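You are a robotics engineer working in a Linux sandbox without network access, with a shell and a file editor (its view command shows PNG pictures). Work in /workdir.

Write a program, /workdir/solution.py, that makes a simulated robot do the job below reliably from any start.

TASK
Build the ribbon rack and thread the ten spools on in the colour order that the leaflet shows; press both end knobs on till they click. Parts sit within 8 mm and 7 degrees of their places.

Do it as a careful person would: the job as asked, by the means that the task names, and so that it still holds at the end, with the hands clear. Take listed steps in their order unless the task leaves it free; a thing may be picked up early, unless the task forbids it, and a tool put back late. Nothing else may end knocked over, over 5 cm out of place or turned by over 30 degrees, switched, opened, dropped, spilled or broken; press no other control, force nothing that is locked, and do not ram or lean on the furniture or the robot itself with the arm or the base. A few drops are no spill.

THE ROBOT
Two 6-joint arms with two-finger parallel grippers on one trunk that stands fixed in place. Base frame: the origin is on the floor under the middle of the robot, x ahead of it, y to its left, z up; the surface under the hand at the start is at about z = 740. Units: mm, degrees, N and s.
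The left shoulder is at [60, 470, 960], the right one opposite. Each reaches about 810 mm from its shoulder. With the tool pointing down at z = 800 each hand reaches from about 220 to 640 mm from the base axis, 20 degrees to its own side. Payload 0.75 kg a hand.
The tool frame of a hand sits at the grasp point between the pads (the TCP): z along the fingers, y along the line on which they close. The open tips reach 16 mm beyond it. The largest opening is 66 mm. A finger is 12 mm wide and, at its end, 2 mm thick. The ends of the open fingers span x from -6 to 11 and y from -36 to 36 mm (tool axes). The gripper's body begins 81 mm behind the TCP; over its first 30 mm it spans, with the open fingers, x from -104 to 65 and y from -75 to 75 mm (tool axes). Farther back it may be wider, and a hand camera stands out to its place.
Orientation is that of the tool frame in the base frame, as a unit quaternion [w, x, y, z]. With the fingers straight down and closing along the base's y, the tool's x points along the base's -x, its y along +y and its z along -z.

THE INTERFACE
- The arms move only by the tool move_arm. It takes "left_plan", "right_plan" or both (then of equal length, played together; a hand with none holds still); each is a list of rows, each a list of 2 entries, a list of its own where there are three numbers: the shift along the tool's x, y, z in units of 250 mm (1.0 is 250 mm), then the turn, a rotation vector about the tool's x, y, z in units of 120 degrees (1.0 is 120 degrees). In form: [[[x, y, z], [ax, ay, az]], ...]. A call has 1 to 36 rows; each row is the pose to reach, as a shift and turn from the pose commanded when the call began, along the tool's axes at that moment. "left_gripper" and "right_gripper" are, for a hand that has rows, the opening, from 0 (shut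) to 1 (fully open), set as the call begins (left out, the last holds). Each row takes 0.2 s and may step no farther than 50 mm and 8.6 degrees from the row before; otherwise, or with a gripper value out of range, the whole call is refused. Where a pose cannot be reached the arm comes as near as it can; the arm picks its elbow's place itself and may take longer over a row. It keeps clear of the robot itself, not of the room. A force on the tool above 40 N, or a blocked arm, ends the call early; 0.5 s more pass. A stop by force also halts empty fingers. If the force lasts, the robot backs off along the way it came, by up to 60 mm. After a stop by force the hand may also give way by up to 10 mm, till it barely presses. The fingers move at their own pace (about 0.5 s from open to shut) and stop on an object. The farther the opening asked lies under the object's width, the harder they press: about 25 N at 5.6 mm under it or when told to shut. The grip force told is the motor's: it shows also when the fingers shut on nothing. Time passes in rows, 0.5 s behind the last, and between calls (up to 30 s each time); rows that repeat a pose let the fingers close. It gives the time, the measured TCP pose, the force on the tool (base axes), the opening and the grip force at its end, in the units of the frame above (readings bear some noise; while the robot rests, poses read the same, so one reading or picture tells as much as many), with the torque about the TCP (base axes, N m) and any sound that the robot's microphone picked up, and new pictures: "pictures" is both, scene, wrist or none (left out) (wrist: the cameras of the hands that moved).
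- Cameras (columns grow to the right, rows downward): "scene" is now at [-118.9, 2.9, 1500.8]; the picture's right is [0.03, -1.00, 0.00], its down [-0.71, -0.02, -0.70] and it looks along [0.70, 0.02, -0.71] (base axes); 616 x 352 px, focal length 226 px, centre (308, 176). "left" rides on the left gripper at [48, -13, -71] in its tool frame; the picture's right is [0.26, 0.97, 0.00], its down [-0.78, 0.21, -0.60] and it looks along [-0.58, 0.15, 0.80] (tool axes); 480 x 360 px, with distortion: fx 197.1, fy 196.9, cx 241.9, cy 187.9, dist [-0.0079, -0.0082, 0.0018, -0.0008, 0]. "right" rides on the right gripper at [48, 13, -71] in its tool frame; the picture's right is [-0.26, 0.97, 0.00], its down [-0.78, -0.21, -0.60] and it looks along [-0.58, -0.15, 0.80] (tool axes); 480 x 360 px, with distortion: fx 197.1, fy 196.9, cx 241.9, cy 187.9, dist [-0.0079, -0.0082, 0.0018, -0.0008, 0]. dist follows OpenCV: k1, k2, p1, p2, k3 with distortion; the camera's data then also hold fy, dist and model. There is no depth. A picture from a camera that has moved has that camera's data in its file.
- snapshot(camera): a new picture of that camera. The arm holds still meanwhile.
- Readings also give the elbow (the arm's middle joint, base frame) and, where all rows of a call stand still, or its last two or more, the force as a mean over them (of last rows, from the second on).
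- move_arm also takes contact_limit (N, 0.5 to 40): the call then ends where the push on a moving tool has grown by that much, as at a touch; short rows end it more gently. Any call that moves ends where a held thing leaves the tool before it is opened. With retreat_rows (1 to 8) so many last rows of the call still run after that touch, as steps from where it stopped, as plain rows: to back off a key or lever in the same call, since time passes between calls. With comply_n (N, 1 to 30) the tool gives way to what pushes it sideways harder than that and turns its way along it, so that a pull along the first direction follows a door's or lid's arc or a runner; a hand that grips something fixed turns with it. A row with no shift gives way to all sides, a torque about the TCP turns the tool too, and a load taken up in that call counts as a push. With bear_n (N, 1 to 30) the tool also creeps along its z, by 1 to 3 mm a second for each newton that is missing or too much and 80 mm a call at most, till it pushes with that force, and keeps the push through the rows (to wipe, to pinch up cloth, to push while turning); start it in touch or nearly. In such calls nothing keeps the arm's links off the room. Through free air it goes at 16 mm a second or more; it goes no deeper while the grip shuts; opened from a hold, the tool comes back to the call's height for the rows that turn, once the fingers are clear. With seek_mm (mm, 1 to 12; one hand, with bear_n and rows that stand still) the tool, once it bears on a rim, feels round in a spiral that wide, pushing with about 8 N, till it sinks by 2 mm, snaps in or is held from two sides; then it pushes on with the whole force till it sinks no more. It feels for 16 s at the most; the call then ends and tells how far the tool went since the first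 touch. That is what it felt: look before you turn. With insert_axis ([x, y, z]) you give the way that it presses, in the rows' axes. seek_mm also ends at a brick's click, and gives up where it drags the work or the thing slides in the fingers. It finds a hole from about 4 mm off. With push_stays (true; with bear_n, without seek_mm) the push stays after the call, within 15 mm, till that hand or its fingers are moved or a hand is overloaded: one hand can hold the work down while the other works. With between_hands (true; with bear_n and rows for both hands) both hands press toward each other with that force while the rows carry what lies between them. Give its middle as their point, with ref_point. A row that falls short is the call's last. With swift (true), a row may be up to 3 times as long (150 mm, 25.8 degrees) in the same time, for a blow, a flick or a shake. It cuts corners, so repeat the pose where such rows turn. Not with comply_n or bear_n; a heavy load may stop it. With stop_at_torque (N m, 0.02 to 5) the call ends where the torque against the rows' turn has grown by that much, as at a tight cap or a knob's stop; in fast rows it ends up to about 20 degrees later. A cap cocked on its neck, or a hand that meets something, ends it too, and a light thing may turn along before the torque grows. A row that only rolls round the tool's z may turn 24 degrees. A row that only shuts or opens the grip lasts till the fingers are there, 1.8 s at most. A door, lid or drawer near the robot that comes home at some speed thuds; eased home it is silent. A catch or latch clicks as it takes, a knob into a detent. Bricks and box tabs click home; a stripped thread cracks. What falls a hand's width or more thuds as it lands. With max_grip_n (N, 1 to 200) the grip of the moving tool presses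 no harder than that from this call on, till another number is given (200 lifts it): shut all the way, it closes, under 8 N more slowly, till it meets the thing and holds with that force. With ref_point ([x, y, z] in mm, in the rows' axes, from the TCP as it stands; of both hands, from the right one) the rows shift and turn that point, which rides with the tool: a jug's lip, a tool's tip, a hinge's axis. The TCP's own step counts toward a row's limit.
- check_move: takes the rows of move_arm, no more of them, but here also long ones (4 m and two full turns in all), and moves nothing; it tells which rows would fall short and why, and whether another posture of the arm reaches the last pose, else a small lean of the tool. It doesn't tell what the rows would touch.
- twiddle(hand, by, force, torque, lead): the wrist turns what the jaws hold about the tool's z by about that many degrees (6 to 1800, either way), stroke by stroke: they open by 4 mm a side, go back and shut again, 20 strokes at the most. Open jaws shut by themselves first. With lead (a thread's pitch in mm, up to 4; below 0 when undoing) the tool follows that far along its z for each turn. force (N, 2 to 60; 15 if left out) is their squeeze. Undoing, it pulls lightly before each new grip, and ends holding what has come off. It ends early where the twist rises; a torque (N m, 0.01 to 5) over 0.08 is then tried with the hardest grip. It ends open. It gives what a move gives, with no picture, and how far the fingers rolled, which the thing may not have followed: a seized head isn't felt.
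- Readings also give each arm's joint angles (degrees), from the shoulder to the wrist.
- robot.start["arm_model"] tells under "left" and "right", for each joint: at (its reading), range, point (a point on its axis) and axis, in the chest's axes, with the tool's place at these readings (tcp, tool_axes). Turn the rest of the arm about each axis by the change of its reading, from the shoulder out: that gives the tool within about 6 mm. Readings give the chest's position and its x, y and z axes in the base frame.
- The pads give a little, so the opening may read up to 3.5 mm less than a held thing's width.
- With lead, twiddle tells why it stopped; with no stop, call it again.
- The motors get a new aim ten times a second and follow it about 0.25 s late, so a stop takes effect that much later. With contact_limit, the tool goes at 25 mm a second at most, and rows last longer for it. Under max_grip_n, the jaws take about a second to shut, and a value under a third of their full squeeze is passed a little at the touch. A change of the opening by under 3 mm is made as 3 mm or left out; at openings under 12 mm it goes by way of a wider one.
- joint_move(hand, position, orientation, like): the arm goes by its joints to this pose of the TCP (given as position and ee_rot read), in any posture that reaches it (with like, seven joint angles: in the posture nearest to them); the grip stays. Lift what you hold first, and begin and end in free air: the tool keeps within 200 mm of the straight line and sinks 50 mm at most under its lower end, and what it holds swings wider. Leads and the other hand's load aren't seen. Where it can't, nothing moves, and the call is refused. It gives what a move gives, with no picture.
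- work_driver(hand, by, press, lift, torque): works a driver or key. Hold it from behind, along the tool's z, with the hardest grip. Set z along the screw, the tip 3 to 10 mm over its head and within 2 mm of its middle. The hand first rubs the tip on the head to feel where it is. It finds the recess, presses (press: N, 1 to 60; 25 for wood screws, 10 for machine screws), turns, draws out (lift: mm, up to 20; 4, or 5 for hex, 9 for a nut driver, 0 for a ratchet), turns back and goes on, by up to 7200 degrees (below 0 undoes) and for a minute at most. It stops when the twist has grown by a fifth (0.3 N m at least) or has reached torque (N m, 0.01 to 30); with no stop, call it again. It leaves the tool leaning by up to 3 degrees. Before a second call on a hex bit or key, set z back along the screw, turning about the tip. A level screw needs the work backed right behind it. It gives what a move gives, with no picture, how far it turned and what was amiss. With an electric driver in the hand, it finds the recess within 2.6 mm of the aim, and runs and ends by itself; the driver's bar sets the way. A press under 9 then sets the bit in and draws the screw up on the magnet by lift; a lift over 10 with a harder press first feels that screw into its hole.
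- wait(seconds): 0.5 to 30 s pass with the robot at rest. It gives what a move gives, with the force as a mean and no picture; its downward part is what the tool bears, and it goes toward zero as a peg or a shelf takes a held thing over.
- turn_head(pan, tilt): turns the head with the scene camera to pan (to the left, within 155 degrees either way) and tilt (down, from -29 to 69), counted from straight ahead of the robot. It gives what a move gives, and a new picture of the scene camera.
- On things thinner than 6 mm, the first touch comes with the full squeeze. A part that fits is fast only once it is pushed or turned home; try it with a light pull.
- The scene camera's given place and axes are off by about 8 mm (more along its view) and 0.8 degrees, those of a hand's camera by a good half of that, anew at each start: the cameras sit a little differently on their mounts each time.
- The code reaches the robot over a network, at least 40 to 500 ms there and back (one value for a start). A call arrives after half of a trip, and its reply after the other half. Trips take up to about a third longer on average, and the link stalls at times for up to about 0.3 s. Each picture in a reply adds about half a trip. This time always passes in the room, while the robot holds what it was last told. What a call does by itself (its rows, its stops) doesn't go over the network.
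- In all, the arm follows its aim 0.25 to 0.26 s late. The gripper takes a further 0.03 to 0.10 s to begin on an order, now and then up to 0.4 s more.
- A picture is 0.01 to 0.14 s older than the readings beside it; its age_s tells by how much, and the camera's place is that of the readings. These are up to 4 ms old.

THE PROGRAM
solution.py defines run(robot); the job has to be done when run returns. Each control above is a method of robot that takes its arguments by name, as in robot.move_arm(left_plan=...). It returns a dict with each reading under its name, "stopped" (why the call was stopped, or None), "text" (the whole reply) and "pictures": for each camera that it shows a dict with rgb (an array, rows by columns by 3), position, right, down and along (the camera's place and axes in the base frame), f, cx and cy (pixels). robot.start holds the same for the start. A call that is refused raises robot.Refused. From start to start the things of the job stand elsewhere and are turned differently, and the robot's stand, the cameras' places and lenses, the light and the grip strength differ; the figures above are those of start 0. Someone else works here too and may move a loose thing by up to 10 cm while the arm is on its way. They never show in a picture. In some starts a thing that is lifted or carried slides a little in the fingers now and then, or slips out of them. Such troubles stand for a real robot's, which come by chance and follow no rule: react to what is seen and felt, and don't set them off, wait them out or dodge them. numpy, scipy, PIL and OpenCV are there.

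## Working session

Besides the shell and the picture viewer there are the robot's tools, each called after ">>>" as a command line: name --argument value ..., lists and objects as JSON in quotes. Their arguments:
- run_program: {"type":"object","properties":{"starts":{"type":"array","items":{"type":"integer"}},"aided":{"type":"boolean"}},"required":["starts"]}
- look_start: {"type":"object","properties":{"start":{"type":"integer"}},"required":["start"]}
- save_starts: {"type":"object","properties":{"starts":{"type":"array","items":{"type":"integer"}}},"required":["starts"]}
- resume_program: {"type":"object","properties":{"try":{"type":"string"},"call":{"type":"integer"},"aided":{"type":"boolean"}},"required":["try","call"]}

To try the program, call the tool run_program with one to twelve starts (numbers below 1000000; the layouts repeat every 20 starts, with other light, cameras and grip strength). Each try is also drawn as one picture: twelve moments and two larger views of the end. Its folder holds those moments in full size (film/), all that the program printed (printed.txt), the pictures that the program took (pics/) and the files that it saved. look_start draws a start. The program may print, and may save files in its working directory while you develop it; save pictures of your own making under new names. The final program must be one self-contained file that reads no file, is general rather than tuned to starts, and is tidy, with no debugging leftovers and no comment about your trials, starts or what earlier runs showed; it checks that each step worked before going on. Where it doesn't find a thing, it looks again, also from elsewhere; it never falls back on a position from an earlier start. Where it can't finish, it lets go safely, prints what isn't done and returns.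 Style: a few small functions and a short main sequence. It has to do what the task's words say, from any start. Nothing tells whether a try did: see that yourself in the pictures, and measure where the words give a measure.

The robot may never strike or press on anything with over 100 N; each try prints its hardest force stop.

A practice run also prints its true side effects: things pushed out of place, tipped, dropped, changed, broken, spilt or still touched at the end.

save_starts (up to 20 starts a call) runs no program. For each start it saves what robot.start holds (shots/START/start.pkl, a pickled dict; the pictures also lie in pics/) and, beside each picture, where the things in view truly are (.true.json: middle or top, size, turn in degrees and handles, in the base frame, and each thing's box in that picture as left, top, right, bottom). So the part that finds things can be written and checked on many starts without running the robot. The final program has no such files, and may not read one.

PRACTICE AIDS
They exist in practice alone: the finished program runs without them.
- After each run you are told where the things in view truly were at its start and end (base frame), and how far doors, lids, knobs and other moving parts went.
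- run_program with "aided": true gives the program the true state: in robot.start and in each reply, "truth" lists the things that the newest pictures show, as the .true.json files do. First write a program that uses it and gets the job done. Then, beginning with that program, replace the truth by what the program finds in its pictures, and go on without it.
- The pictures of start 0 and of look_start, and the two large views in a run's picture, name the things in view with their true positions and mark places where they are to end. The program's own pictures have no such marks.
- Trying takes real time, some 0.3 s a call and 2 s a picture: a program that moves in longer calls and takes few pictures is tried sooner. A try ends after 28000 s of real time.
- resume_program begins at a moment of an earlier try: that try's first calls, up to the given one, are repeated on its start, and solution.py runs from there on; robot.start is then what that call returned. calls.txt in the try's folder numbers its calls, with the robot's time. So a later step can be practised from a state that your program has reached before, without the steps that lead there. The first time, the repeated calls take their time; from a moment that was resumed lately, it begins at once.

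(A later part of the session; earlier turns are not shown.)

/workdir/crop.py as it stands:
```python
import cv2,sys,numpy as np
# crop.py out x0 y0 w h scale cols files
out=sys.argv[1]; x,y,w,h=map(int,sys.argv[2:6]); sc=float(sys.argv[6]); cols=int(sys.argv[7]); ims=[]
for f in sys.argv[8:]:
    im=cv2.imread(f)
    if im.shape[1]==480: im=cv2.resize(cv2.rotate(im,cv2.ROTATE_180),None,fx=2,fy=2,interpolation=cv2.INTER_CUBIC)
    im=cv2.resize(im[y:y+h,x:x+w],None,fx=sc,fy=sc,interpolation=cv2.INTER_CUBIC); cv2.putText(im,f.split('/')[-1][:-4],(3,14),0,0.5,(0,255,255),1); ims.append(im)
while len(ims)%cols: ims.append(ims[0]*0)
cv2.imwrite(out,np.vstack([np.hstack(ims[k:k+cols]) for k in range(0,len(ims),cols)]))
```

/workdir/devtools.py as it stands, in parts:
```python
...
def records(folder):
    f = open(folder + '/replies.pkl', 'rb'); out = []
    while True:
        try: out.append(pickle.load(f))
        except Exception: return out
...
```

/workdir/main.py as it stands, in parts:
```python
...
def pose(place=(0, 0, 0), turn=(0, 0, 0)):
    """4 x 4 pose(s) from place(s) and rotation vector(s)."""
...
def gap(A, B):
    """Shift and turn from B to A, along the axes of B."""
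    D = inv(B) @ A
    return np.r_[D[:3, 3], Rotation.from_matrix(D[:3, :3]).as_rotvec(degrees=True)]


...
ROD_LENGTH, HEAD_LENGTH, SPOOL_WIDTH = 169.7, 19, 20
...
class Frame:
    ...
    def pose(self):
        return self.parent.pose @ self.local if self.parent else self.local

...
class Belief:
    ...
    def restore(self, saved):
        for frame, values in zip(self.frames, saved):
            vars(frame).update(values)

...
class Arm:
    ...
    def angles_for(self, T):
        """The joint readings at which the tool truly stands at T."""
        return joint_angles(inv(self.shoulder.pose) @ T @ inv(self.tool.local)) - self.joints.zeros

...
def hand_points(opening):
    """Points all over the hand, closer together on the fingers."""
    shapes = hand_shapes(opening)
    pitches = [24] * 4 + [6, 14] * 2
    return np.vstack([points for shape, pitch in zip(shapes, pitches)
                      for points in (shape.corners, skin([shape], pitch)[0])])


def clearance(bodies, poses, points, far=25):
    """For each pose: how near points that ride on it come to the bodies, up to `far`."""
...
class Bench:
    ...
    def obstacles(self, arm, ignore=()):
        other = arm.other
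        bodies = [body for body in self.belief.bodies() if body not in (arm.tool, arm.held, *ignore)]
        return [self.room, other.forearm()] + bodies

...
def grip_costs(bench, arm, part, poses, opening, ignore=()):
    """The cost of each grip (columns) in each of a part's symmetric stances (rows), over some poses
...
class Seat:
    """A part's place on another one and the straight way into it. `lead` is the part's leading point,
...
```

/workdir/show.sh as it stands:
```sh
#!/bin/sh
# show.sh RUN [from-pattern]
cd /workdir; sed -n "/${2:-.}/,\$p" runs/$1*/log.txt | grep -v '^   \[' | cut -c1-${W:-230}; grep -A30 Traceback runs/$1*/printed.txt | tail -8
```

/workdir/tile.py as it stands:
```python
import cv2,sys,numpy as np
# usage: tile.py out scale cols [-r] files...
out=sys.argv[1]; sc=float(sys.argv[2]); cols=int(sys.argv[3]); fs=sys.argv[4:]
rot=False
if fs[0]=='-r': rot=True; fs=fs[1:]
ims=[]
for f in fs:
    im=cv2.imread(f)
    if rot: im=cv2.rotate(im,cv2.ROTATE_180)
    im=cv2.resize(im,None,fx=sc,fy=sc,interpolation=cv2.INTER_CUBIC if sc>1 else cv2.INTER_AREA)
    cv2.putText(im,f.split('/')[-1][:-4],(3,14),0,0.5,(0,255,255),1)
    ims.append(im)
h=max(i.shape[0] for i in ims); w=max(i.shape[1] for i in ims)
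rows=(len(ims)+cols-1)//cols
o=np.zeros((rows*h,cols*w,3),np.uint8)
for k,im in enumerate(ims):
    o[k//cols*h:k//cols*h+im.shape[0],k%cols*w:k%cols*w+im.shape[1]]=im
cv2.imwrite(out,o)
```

>>> resume_program --try "026_start0" --call 282

```text
start 0: the program crashed; ended at 748 s after 16 calls; force stops 0; side effects: none; picture: runs/027_start0/film.png
truly, at the start (base frame, mm): white upright middle [480.0, 251.0, 797.0], turned -90.0 degrees; headed rod middle [342.0, 104.0, 767.0], turned 0.0 degrees; blue ribbon spool middle [471.0, -105.0, 772.0], turned 0.0 degrees; purple ribbon spool middle [388.0, -161.0, 772.0], turned 0.0 degrees; pink ribbon spool middle [554.0, -105.0, 772.0], turned 0.0 degrees; grey ribbon spool middle [388.0, -49.0, 772.0], turned 0.0 degrees; black ribbon spool middle [305.0, -105.0, 772.0], turned 0.0 degrees; headed rod middle [286.0, 104.0, 767.0], turned 0.0 degrees; red ribbon spool middle [554.0, -161.0, 772.0], turned 0.0 degrees; orange ribbon spool middle [305.0, -49.0, 772.0], turned 0.0 degrees; yellow ribbon spool middle [471.0, -161.0, 772.0], turned 0.0 degrees; green ribbon spool middle [305.0, -161.0, 772.0], turned 0.0 degrees; teal ribbon spool middle [388.0, -105.0, 772.0], turned 0.0 degrees; white tie bar middle [400.0, 340.0, 765.0], turned 35.0 degrees; brown end knob middle [325.0, 330.0, 761.0], turned 0.0 degrees; brown end knob middle [325.0, 267.0, 761.0], turned 0.0 degrees
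truly, at the end (base frame, mm): white upright middle [476.0, 157.0, 804.0], turned 90.0 degrees; headed rod middle [519.0, 145.0, 825.0], turned 5.0 degrees; blue ribbon spool middle [519.0, 124.0, 821.0], turned 1.0 degrees; purple ribbon spool middle [519.0, 104.0, 821.0], turned 0.0 degrees; pink ribbon spool middle [519.0, 84.0, 821.0], turned 1.0 degrees; grey ribbon spool middle [519.0, 64.0, 820.0], turned 1.0 degrees; black ribbon spool middle [503.0, 40.0, 801.0], turned -1.0 degrees; headed rod middle [433.0, 126.0, 824.0], turned 1.0 degrees; red ribbon spool middle [432.0, 125.0, 821.0], turned 0.0 degrees; orange ribbon spool middle [432.0, 105.0, 821.0], turned 2.0 degrees; yellow ribbon spool middle [432.0, 85.0, 821.0], turned 175.0 degrees; green ribbon spool middle [431.0, 64.0, 820.0], turned 176.0 degrees; teal ribbon spool middle [431.0, 43.0, 820.0], turned 5.0 degrees; white tie bar middle [475.0, 25.0, 793.0], turned -92.0 degrees; brown end knob middle [325.0, 330.0, 761.0], turned 0.0 degrees; brown end knob middle [325.0, 267.0, 761.0], turned 0.0 degrees
Traceback (most recent call last):
  File "solution.py", line 26, in run
    arm = m.insert(bench, seat, 4); log('IN', seat.error())
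  File "/workdir/main.py", line 1369, in insert
    arm = pick(bench, seat.part, goals)
  File "/workdir/devtools.py", line 69, in pk
    FOCUS[:] = [part]; log('== pick', part.name); return pick(bench, part, *a, **k)
                                                         ~~~~^^^^^^^^^^^^^^^^^^^^^^
  File "/workdir/main.py", line 1239, in pick
    arm, hold, width = choose(bench, part, goals)
                       ~~~~~~^^^^^^^^^^^^^^^^^^^^
  File "/workdir/devtools.py", line 81, in ch
    t = time.time(); r = choose(bench, part, *a, **k); log(f'  choose {time.time() - t:.1f}s', r[0].side, 'tool z', (part.pose @ r[1])[:3, 2], 'x', (part.pose @ r[1])[:3, 0], 'at', r[1][:3, 3]); return r
                         ~~~~~~^^^^^^^^^^^^^^^^^^^^^^
  File "/workdir/main.py", line 1230, in choose
    return options[bench.best(np.array([option[0] for option in options]))][1:]
                   ~~~~~~~~~~^^^^^^^^^^^^^^^^^^^^^^^^^^^^^^^^^^^^^^^^^^^^^
  File "/workdir/main.py", line 1162, in best
    raise Failure("no hand reaches there")
main.Failure: no hand reaches there
```

```bash
cd /workdir && cut -c1-170 runs/027*/log.txt | sed -E 's/ (green|yellow|teal|pink|grey|black|knob|base|red|blue|purple|orange):[^ ]*!//g' ; cat runs/027*/calls.txt | tail -17 | tr '\n' ';'; python tile.py view/a.jpg .7 2 $(ls runs/027*/ov/*)
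```

```text
   [284] l n38 miss [1.4 0.9 5.1] q [-10.  38.  89. -57.  60. -64.] F [-3.1  0.8  6.6] open 22.8
[284] left camera 3.1s kit:303/0.75/0.76 rod:34/0.00/0.00! rod:33/0.00/0.03!
TIPS [array([  43.1 , -146.09,   65.84]), array([ -43.64, -147.26,   65.54])] tie [  -1.38 -126.06   64.89]
   [285] l n4 miss [ 1.7 13.9  5. ] q [-10.  39.  88. -56.  60. -65.] F [-18.   11.7  14.8] open 22.4
   [286] l n4 miss [ 2.  11.3  5. ] q [-11.  39.  88. -56.  60. -65.] F [-17.6  13.   16.9] open 22.4
   [287] l n4 miss [ 1.8 -3.5  4.9] q [-10.  39.  88. -57.  60. -64.] F [-5.6  0.7 13.5] open 22.4
   [288] l n3 miss [2.1 8.4 3.6] q [-11.  39.  88. -56.  60. -65.] F [-17.1   9.8  15.2] open 22.4
   [289] l n4 miss [ 1.8 -3.5  4.8] q [-10.  39.  88. -57.  60. -64.] F [-5.5  0.8 11.4] open 22.4
   [290] l n3 miss [2.5 8.2 5.6] q [-11.  39.  87. -56.  60. -64.] F [-16.8  10.7  16.9] open 22.4
   [291] l n3 miss [ 1.8 -3.2  4.3] q [-10.  39.  88. -57.  60. -64.] F [ 3.9  0.1 11.9] open 22.4
   [292] l n3 miss [1.3 8.5 4.3] q [-11.  39.  87. -56.  60. -64.] F [-16.4  12.   15.9] open 22.4
   [293] l n3 miss [ 1.1 -3.   5.4] q [-11.  39.  88. -57.  60. -64.] F [ 7.5 -3.8 -2.5] open 22.4
   [294] l n3 miss [3.1 9.2 4.3] q [-11.  39.  88. -57.  60. -64.] F [-6.2  8.6 16.2] open 22.4
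   [295] l n3 miss [ 1.6 -3.5  4.5] q [-11.  39.  88. -57.  60. -64.] F [-1.9 -1.2 12. ] open 22.4
  feed 12: left 27.0 in 10 calls
   [298] l n2 miss [0.  0.9 0.2] q [-11.  36.  88. -54.  61. -67.] F [ 0.9  0.1 -4.8] open 65.7
[298] left camera 2.7s kit:459/0.90/0.83 rod:27/0.00/0.00! rod:34/0.06/0.07!
TIPS [array([  43.  , -148.63,   64.79]), array([ -43.75, -147.37,   66.11])] tie [  -1.48 -126.16   64.92]
## checkpoint home call 298
== pick knob
282 708.7 s move_arm;283 717.5 s move_arm;284 723.3 s move_arm;285 728.2 s move_arm;286 729.9 s move_arm;287 731.5 s move_arm;288 733.0 s move_arm;289 734.6 s move_arm;290 736.0 s move_arm;291 737.5 s move_arm;292 738.9 s move_arm;293 740.3 s move_arm;294 741.7 s move_arm;295 743.1 s move_arm;296 745.2 s move_arm;297 746.8 s move_arm;298 748.0 s move_arm;
```

View /workdir/runs/027_start0/film.png

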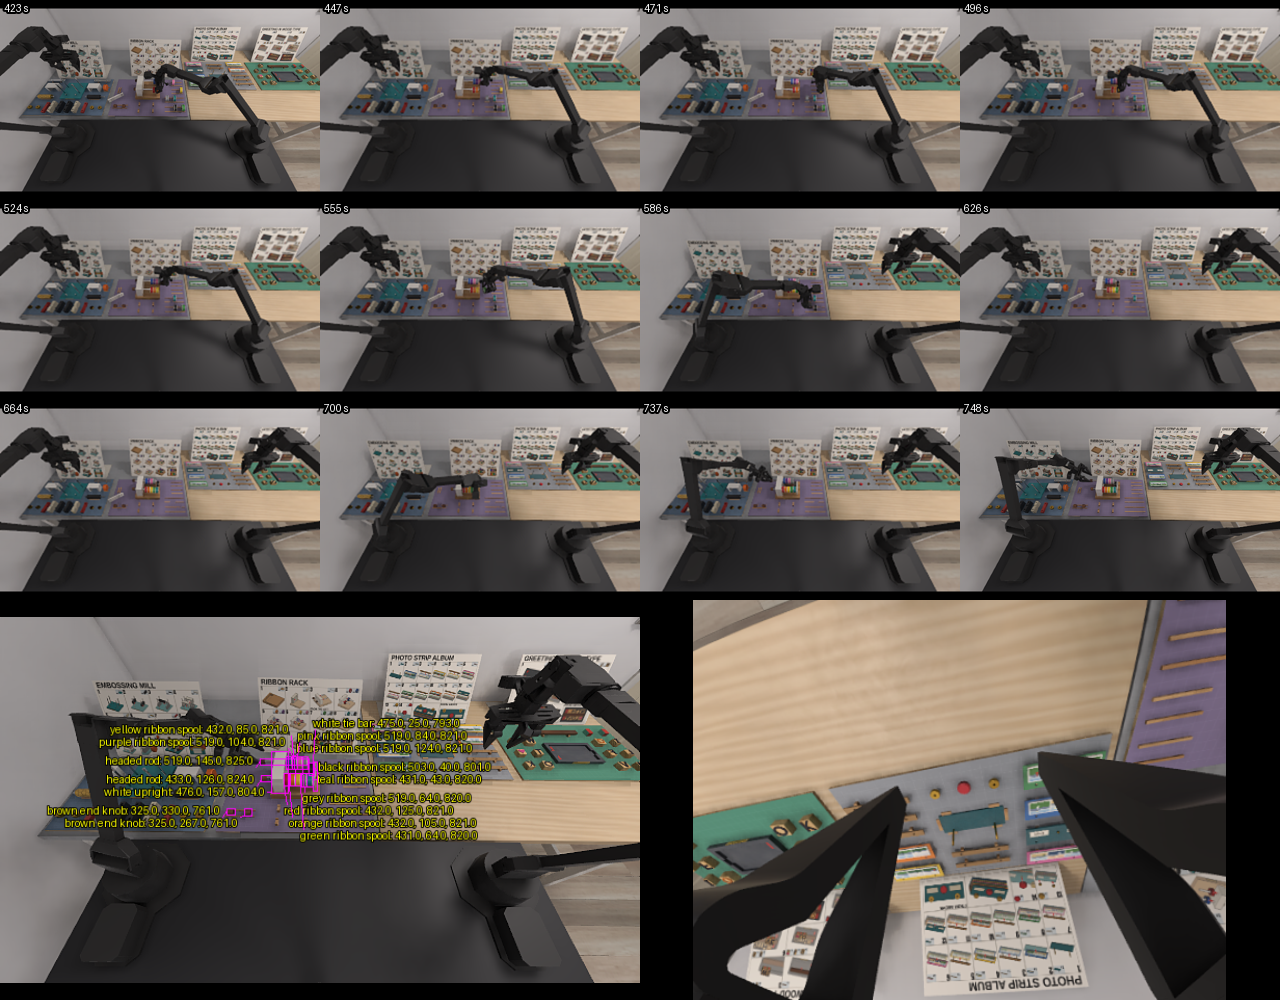

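View /workdir/view/a.jpg

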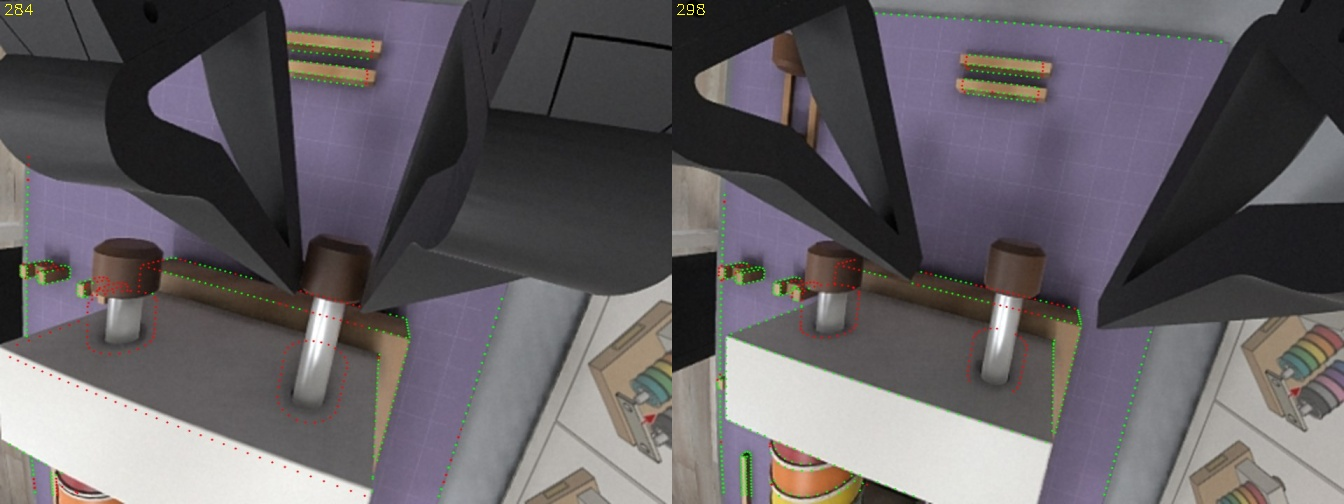

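```bash
cd /workdir && ls runs/027*/pics | tail -8 | tr '\n' ' '; ls runs/026*/pics | tail -8| tr '\n' ' '; ls runs/027*/film runs/026*/film; python - <<'EOF'
from devtools import *
a=records('runs/026_start0')[-1][2]; b=records('runs/027_start0')[0][2]
for k in a:
    if k not in('pictures','text'): print(k,a[k],b.get(k))
print(list(b['pictures']))
ims=[cv2.imdecode(r['pictures']['left']['rgb'],1)[::-1,::-1,::-1] for r in (a,b)]
cv2.imwrite('view/a.jpg',cv2.resize(np.hstack(ims),None,fx=1.5,fy=1.5))
EOF
```

```text
335_left.json 335_left.png 337_left.json 337_left.png 352_left.json 352_left.png 323_left.json 323_left.png 324_left.json 324_left.png 325_left.json 325_left.png 333_left.json 333_left.png runs/026_start0/film:
00_264s.png
01_297s.png
02_318s.png
03_355s.png
04_396s.png
05_419s.png
06_466s.png
07_491s.png
08_555s.png
09_625s.png
10_663s.png
11_708s.png

runs/027_start0/film:
00_423s.png
01_447s.png
02_471s.png
03_496s.png
04_524s.png
05_555s.png
06_586s.png
07_626s.png
08_664s.png
09_700s.png
10_737s.png
11_748s.png
stopped None None
time 707.5 708.7
left_position [436.1, 40.9, 888.6] [435.9, 41.1, 888.9]
left_ee_rot [-0.015, 0.969, -0.02, 0.246] [-0.015, 0.969, -0.019, 0.246]
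left_contact_force [7.7, -10.8, -3.3] [7.4, -11.5, -2.3]
left_wrist_torque [0.0, -0.05, -0.14] [-0.01, -0.09, -0.16]
left_opening 21.3 22.0
left_finger_force 0.3 0.1
left_joint angles [57.0, 38.0, 0.0, 70.6, -28.5, 59.2, -113.2] [57.0, 38.0, 0.0, 70.6, -28.5, 59.3, -113.2]
left_elbow [186.0, 275.9, 1160.1] [186.1, 275.9, 1160.0]
right_position [355.7, -471.2, 1066.1] [355.0, -470.9, 1066.3]
right_ee_rot [0.044, 0.0, 0.999, 0.001] [0.044, 0.002, 0.999, 0.0]
right_contact_force [1.1, -1.1, -0.5] [0.7, 0.0, 0.0]
right_wrist_torque [-0.01, 0.01, 0.02] [0.0, -0.02, 0.04]
right_opening 60.4 60.4
right_finger_force 0.0 0.1
right_joint angles [-0.3, -15.3, 0.0, 105.3, 0.1, 85.0, -0.3] [-0.2, -15.4, 0.0, 105.4, 0.0, 85.1, -0.1]
right_elbow [38.0, -470.1, 1265.1] [38.1, -470.1, 1265.1]
left joints allow a turn about the tool's z of [60.0, -280.0] [60.0, -280.0]
chest position [-0.0, 0.1, 959.8] [-0.0, 0.1, 959.8]
chest axes [[1.0, 0.0, 0.0], [0.0, 1.0, 0.0], [0.0, 0.0, 1.0]] [[1.0, 0.0, 0.0], [0.0, 1.0, 0.0], [0.0, 0.0, 1.0]]
head pan, tilt [0.0, 54.9] [0.0, 54.9]
['left']
```

View /workdir/view/a.jpg

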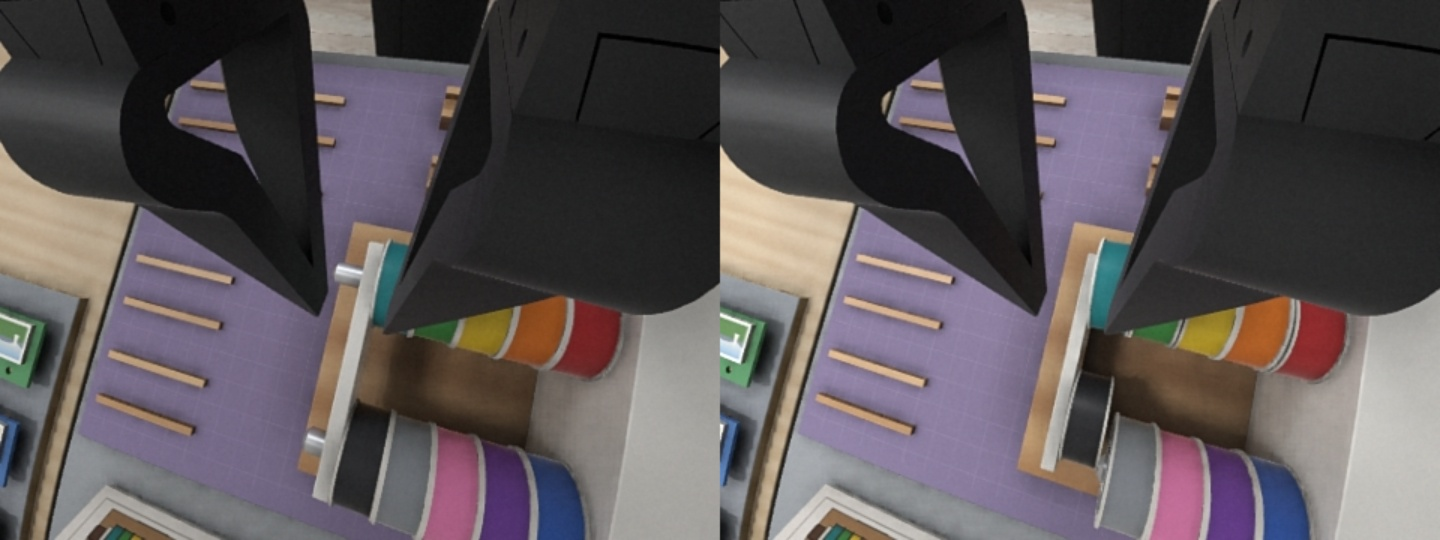

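```bash
cd /workdir && ls runs/027*/pics | grep png | tr '\n' ' '; echo; ls runs/026*/pics | grep png | tr '\n' ' '; python - <<'EOF'
import cv2,glob,numpy as np
fs=sorted(glob.glob('/workdir/runs/027_start0/film/*'))[6:10]
print(cv2.imread(fs[0]).shape)
EOF
```

```text
335_left.png 337_left.png 352_left.png 
211_right.png 212_right.png 213_right.png 219_right.png 220_right.png 222_right.png 223_right.png 228_right.png 231_right.png 232_right.png 236_right.png 238_right.png 239_right.png 240_right.png 242_right.png 247_right.png 248_right.png 249_right.png 253_right.png 254_right.png 256_right.png 257_right.png 262_right.png 263_right.png 264_right.png 268_right.png 271_right.png 272_right.png 273_right.png 278_right.png 280_left.png 282_left.png 287_left.png 288_left.png 289_left.png 290_left.png 295_left.png 298_right.png 299_right.png 303_right.png 304_right.png 305_right.png 306_right.png 311_right.png 314_left.png 315_left.png 319_left.png 321_left.png 322_left.png 323_left.png 324_left.png 325_left.png 333_left.png (400, 640, 3)
```

```bash
cd /workdir && cp solution.py dev_knob.py; cat > solution.py <<'EOF'
def run(robot):
    print(robot.start['time'], robot.start['left_position'])
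EOF
W=150 ./show.sh 026 "pick black" | sed -E 's/ (green|yellow|teal|pink|grey|knob|base|red|blue|purple|orange):[^ ]*!//g' | head -12; sed -n '/pick black/,/DONE/p' runs/026*/log.txt | grep '^   \[' | cut -c1-130; python tile.py view/a.jpg .6 3 runs/026*/ov/{233,235,240,241,242,247}.jpg 2>/dev/null || ls runs/026*/ov | tr '\n' ' '
```

```text
== pick black spool
  choose 0.7s left tool z [-0.01 -0.5  -0.87] x [ 0.01  0.87 -0.5 ] at [0.  1.5 2.6]
[233] left camera 0.2s kit:585/0.97/0.79 black:148/0.85/0.54
[234] left camera 0.2s kit:279/0.93/0.72 black:142/0.83/0.41
[239] left camera 0.3s kit:431/0.94/0.78 black:114/0.80/0.50
[240] left camera 1.2s kit:40/1.00/0.83 black:49/0.80/0.31?
[241] left camera 1.3s kit:56/0.86/0.84 black:41/0.71/0.26?
  advance to 13: at [14.93  1.12  0.39] base [-0.01  0.1  -0.08] F [ 13.8 -12.9  -3.9]
[242] left camera 1.0s kit:26/0.62/0.82 black:32/0.59/0.31?
  advance to -10: at [-9.05  1.77  0.3 ] base [-0.04 -0.22 -0.05] F [ 13.  -11.9  -3.8]
  feed 19: left -0.1 in 2 calls
[247] left camera 2.9s kit:337/0.95/0.77 black:31/0.71/0.43
   [232] r n33 miss [-0.2 -0.2  0. ] q [ -0. -15. 105.   0.  85.  -0.] F [7.6 2.3 3.4] open 60.4
   [233] l n27 miss [-1.8 -0.6 -1.4] q [-60.  41.  76. -25.  41.  49.] F [-5.3  9.   2.5] open 65.7
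   [234] l n4 miss [-1.7  0.3 -0.3] q [-61.  49.  70. -25.  39.  48.] F [-4.6 10.9  2.4] open 65.7
   [235] l n2 miss [-0.7 -0.  -1. ] q [-62.  52.  67. -25.  38.  48.] F [-5.6  9.6  3. ] open 65.7
   [236] l n1 miss [-0.3  0.5 -1.2] q [-62.  53.  67. -25.  38.  48.] F [-5.2 11.7  2.7] open 65.7
   [237] l n1 miss [ 0.3 -0.3 -0.8] q [-62.  53.  66. -24.  38.  47.] F [-2.8  7.5  1.7] open 65.7
   [239] l n5 miss [-0.7 -0.2 -0.9] q [-62.  48.  66. -22.  43.  44.] F [ 4.  -5.2 -4.2] open 45.2
   [240] l n10 miss [6.8 4.  1.6] q [-42.  58.  47. -17.  49.  62.] F [-2.3  1.5  2.7] open 45.2
   [241] l n2 miss [ 0.9 -1.8 -0.9] q [-41.  55.  53. -24.  44.  70.] F [ 13.8 -12.9  -3.9] open 45.2
   [242] l n13 miss [-1.6 -1.4 -0.7] q [-40.  51.  61. -27.  42.  75.] F [ 13.  -11.9  -3.8] open 45.2
   [243] l n4 miss [-2.  -0.9 -0.3] q [-39.  50.  64. -29.  41.  78.] F [ 12.4 -10.9  -4.6] open 45.2
   [244] l n3 miss [-2.7  0.1  0.5] q [-38.  48.  67. -30.  40.  80.] F [12.6 -9.9 -3.4] open 45.2
   [247] l n5 miss [-0.6 -1.4  0.5] q [-36.  37.  77. -30.  42.  81.] F [ 9.2 -7.5 -2.1] open 61.6
170.jpg 171.jpg 177.jpg 178.jpg 179.jpg 180.jpg 185.jpg 187.jpg 188.jpg 192.jpg 194.jpg 195.jpg 196.jpg 197.jpg 202.jpg 203.jpg 204.jpg 208.jpg 209.jpg 210.jpg 211.jpg 216.jpg 217.jpg 218.jpg 222.jpg 224.jpg 225.jpg 226.jpg 231.jpg 233.jpg 234.jpg 239.jpg 240.jpg 241.jpg 242.jpg 247.jpg 249.jpg 250.jpg 254.jpg 255.jpg 256.jpg 257.jpg 262.jpg 264.jpg 265.jpg 269.jpg 271.jpg 272.jpg 273.jpg 274.jpg 275.jpg 282.jpg 
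```

>>> resume_program --try "026_start0" --call 247

```text
start 0: the program ran to its end; ended at 616 s after 0 calls; force stops 0; side effects: none; picture: runs/028_start0/film.png
truly, at the start (base frame, mm): white upright middle [480.0, 251.0, 797.0], turned -90.0 degrees; headed rod middle [342.0, 104.0, 767.0], turned 0.0 degrees; blue ribbon spool middle [471.0, -105.0, 772.0], turned 0.0 degrees; purple ribbon spool middle [388.0, -161.0, 772.0], turned 0.0 degrees; pink ribbon spool middle [554.0, -105.0, 772.0], turned 0.0 degrees; grey ribbon spool middle [388.0, -49.0, 772.0], turned 0.0 degrees; black ribbon spool middle [305.0, -105.0, 772.0], turned 0.0 degrees; headed rod middle [286.0, 104.0, 767.0], turned 0.0 degrees; red ribbon spool middle [554.0, -161.0, 772.0], turned 0.0 degrees; orange ribbon spool middle [305.0, -49.0, 772.0], turned 0.0 degrees; yellow ribbon spool middle [471.0, -161.0, 772.0], turned 0.0 degrees; green ribbon spool middle [305.0, -161.0, 772.0], turned 0.0 degrees; teal ribbon spool middle [388.0, -105.0, 772.0], turned 0.0 degrees; white tie bar middle [400.0, 340.0, 765.0], turned 35.0 degrees; brown end knob middle [325.0, 330.0, 761.0], turned 0.0 degrees; brown end knob middle [325.0, 267.0, 761.0], turned 0.0 degrees
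truly, at the end (base frame, mm): white upright middle [476.0, 157.0, 805.0], turned 91.0 degrees; headed rod middle [519.0, 106.0, 823.0], turned 167.0 degrees; blue ribbon spool middle [518.0, 91.0, 820.0], turned 1.0 degrees; purple ribbon spool middle [518.0, 71.0, 819.0], turned 0.0 degrees; pink ribbon spool middle [525.0, -20.0, 759.0], turned 78.0 degrees; grey ribbon spool middle [518.0, 51.0, 818.0], turned 0.0 degrees; black ribbon spool middle [518.0, 29.0, 817.0], turned 2.0 degrees; headed rod middle [433.0, 103.0, 823.0], turned 4.0 degrees; red ribbon spool middle [432.0, 89.0, 820.0], turned 8.0 degrees; orange ribbon spool middle [432.0, 68.0, 819.0], turned 9.0 degrees; yellow ribbon spool middle [432.0, 48.0, 818.0], turned 8.0 degrees; green ribbon spool middle [432.0, 26.0, 817.0], turned 172.0 degrees; teal ribbon spool middle [388.0, -106.0, 773.0], turned 0.0 degrees; white tie bar middle [400.0, 340.0, 765.0], turned 35.0 degrees; brown end knob middle [325.0, 330.0, 761.0], turned 0.0 degrees; brown end knob middle [325.0, 267.0, 761.0], turned 0.0 degrees
615.6 [500.7, 69.2, 881.2]
```

```bash
cd /workdir && cat > t23.py <<'EOF'
from devtools import *
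from main import *
b=restore('027_start0/ck_home.pkl')
sp=b.knobs[0]; rod=b.rods[0]
print(gap(sp.pose,b.kit.pose))
arm=b.arms[0]
take=grip_costs(b,arm,sp,[pose(40*Z)@sp.pose,sp.pose],44,[arm.other.tool]); print(take.min(0).reshape(2,11,3).transpose(0,2,1))
seat=Seat(sp,rod,(-ROD_LENGTH + 19.7 - 10.5) * Y, Y, 10.5, 19.7, 3.5)
give=grip_costs(b,arm,sp,[seat.pose(40),seat.pose(4)],34,[sp,arm.other.tool]); print(give.min(0).reshape(2,11,3).transpose(0,2,1))
for T in (sp.pose@sp.grips[15], seat.pose(4)@sp.grips[15]):
  print(arm.angles_for(T),[(body.name, clearance([body],T[None],hand_points(34))[0].round(1)) for body in b.obstacles(arm) if clearance([body],T[None],hand_points(34))<20])
EOF
python t23.py; python crop.py view/a.jpg 480 380 420 330 1.5 3 runs/026*/ov/26[59].jpg runs/024*/ov/069.jpg
```

```text
[-150.37  109.15   11.81   -0.2     0.      0.5 ]
[[[ inf  inf 1.1  0.41 0.24 0.24 0.34 0.54  inf  inf  inf]
  [ inf  inf 1.56 0.89 0.56 0.31 0.5  0.71  inf  inf  inf]
  [ inf  inf 2.27 1.58 1.25 0.86 1.09 1.23  inf  inf  inf]]

 [[ inf  inf 1.33 0.64 0.35 0.24 0.24 0.64 1.44  inf  inf]
  [ inf  inf 1.79 1.1  0.68 0.31 0.39 0.7  2.39  inf  inf]
  [ inf  inf 2.41 1.81 1.38 0.86 0.97 1.21 1.69  inf  inf]]]
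[[[inf inf inf inf inf inf inf inf inf inf inf]
  [inf inf inf inf inf inf inf inf inf inf inf]
  [inf inf inf inf inf inf inf inf inf inf inf]]

 [[inf inf inf inf inf inf inf inf inf inf inf]
  [inf inf inf inf inf inf inf inf inf inf inf]
  [inf inf inf inf inf inf inf inf inf inf inf]]]
[ -36.07   21.22  123.36   -1.92   37.15 -122.84] [('room', np.float64(17.8)), ('kit', np.float64(4.8)), ('knob', np.float64(5.4))]
[ -44.53   72.62   10.87    0.07   99.86 -130.58] [('tie bar', np.float64(4.0)), ('rod', np.float64(11.8)), ('black spool', np.float64(9.5))]
```

View /workdir/view/a.jpg

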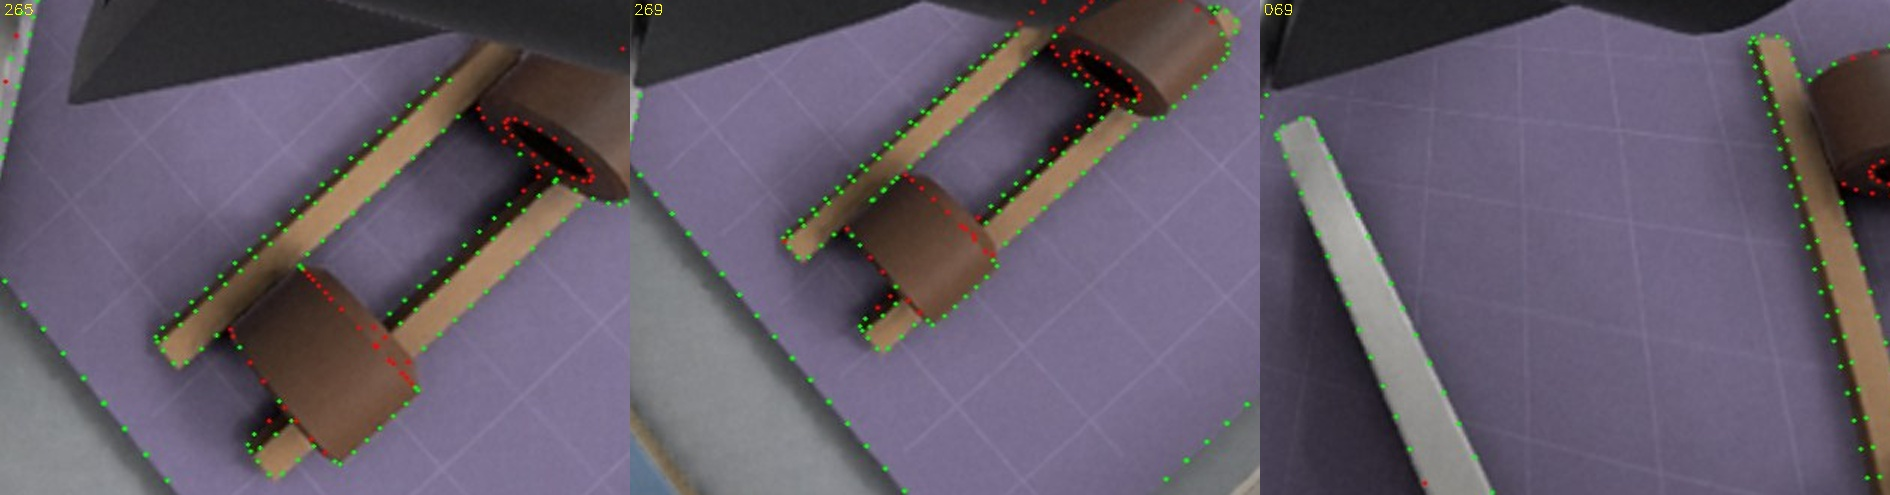

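```bash
cd /workdir && wc -l src/*.py && cat build.sh
```

```text
  298 src/a_shapes.py
  105 src/b_belief.py
  307 src/c_vision.py
  215 src/d_arm.py
   87 src/e_parts.py
  183 src/f_bench.py
   87 src/g_handling.py
  177 src/h_fitting.py
   27 src/z_main.py
 1486 total
#!/bin/sh
cd /workdir && cat src/[a-z]_*.py > main.py && python -c "import main"
```

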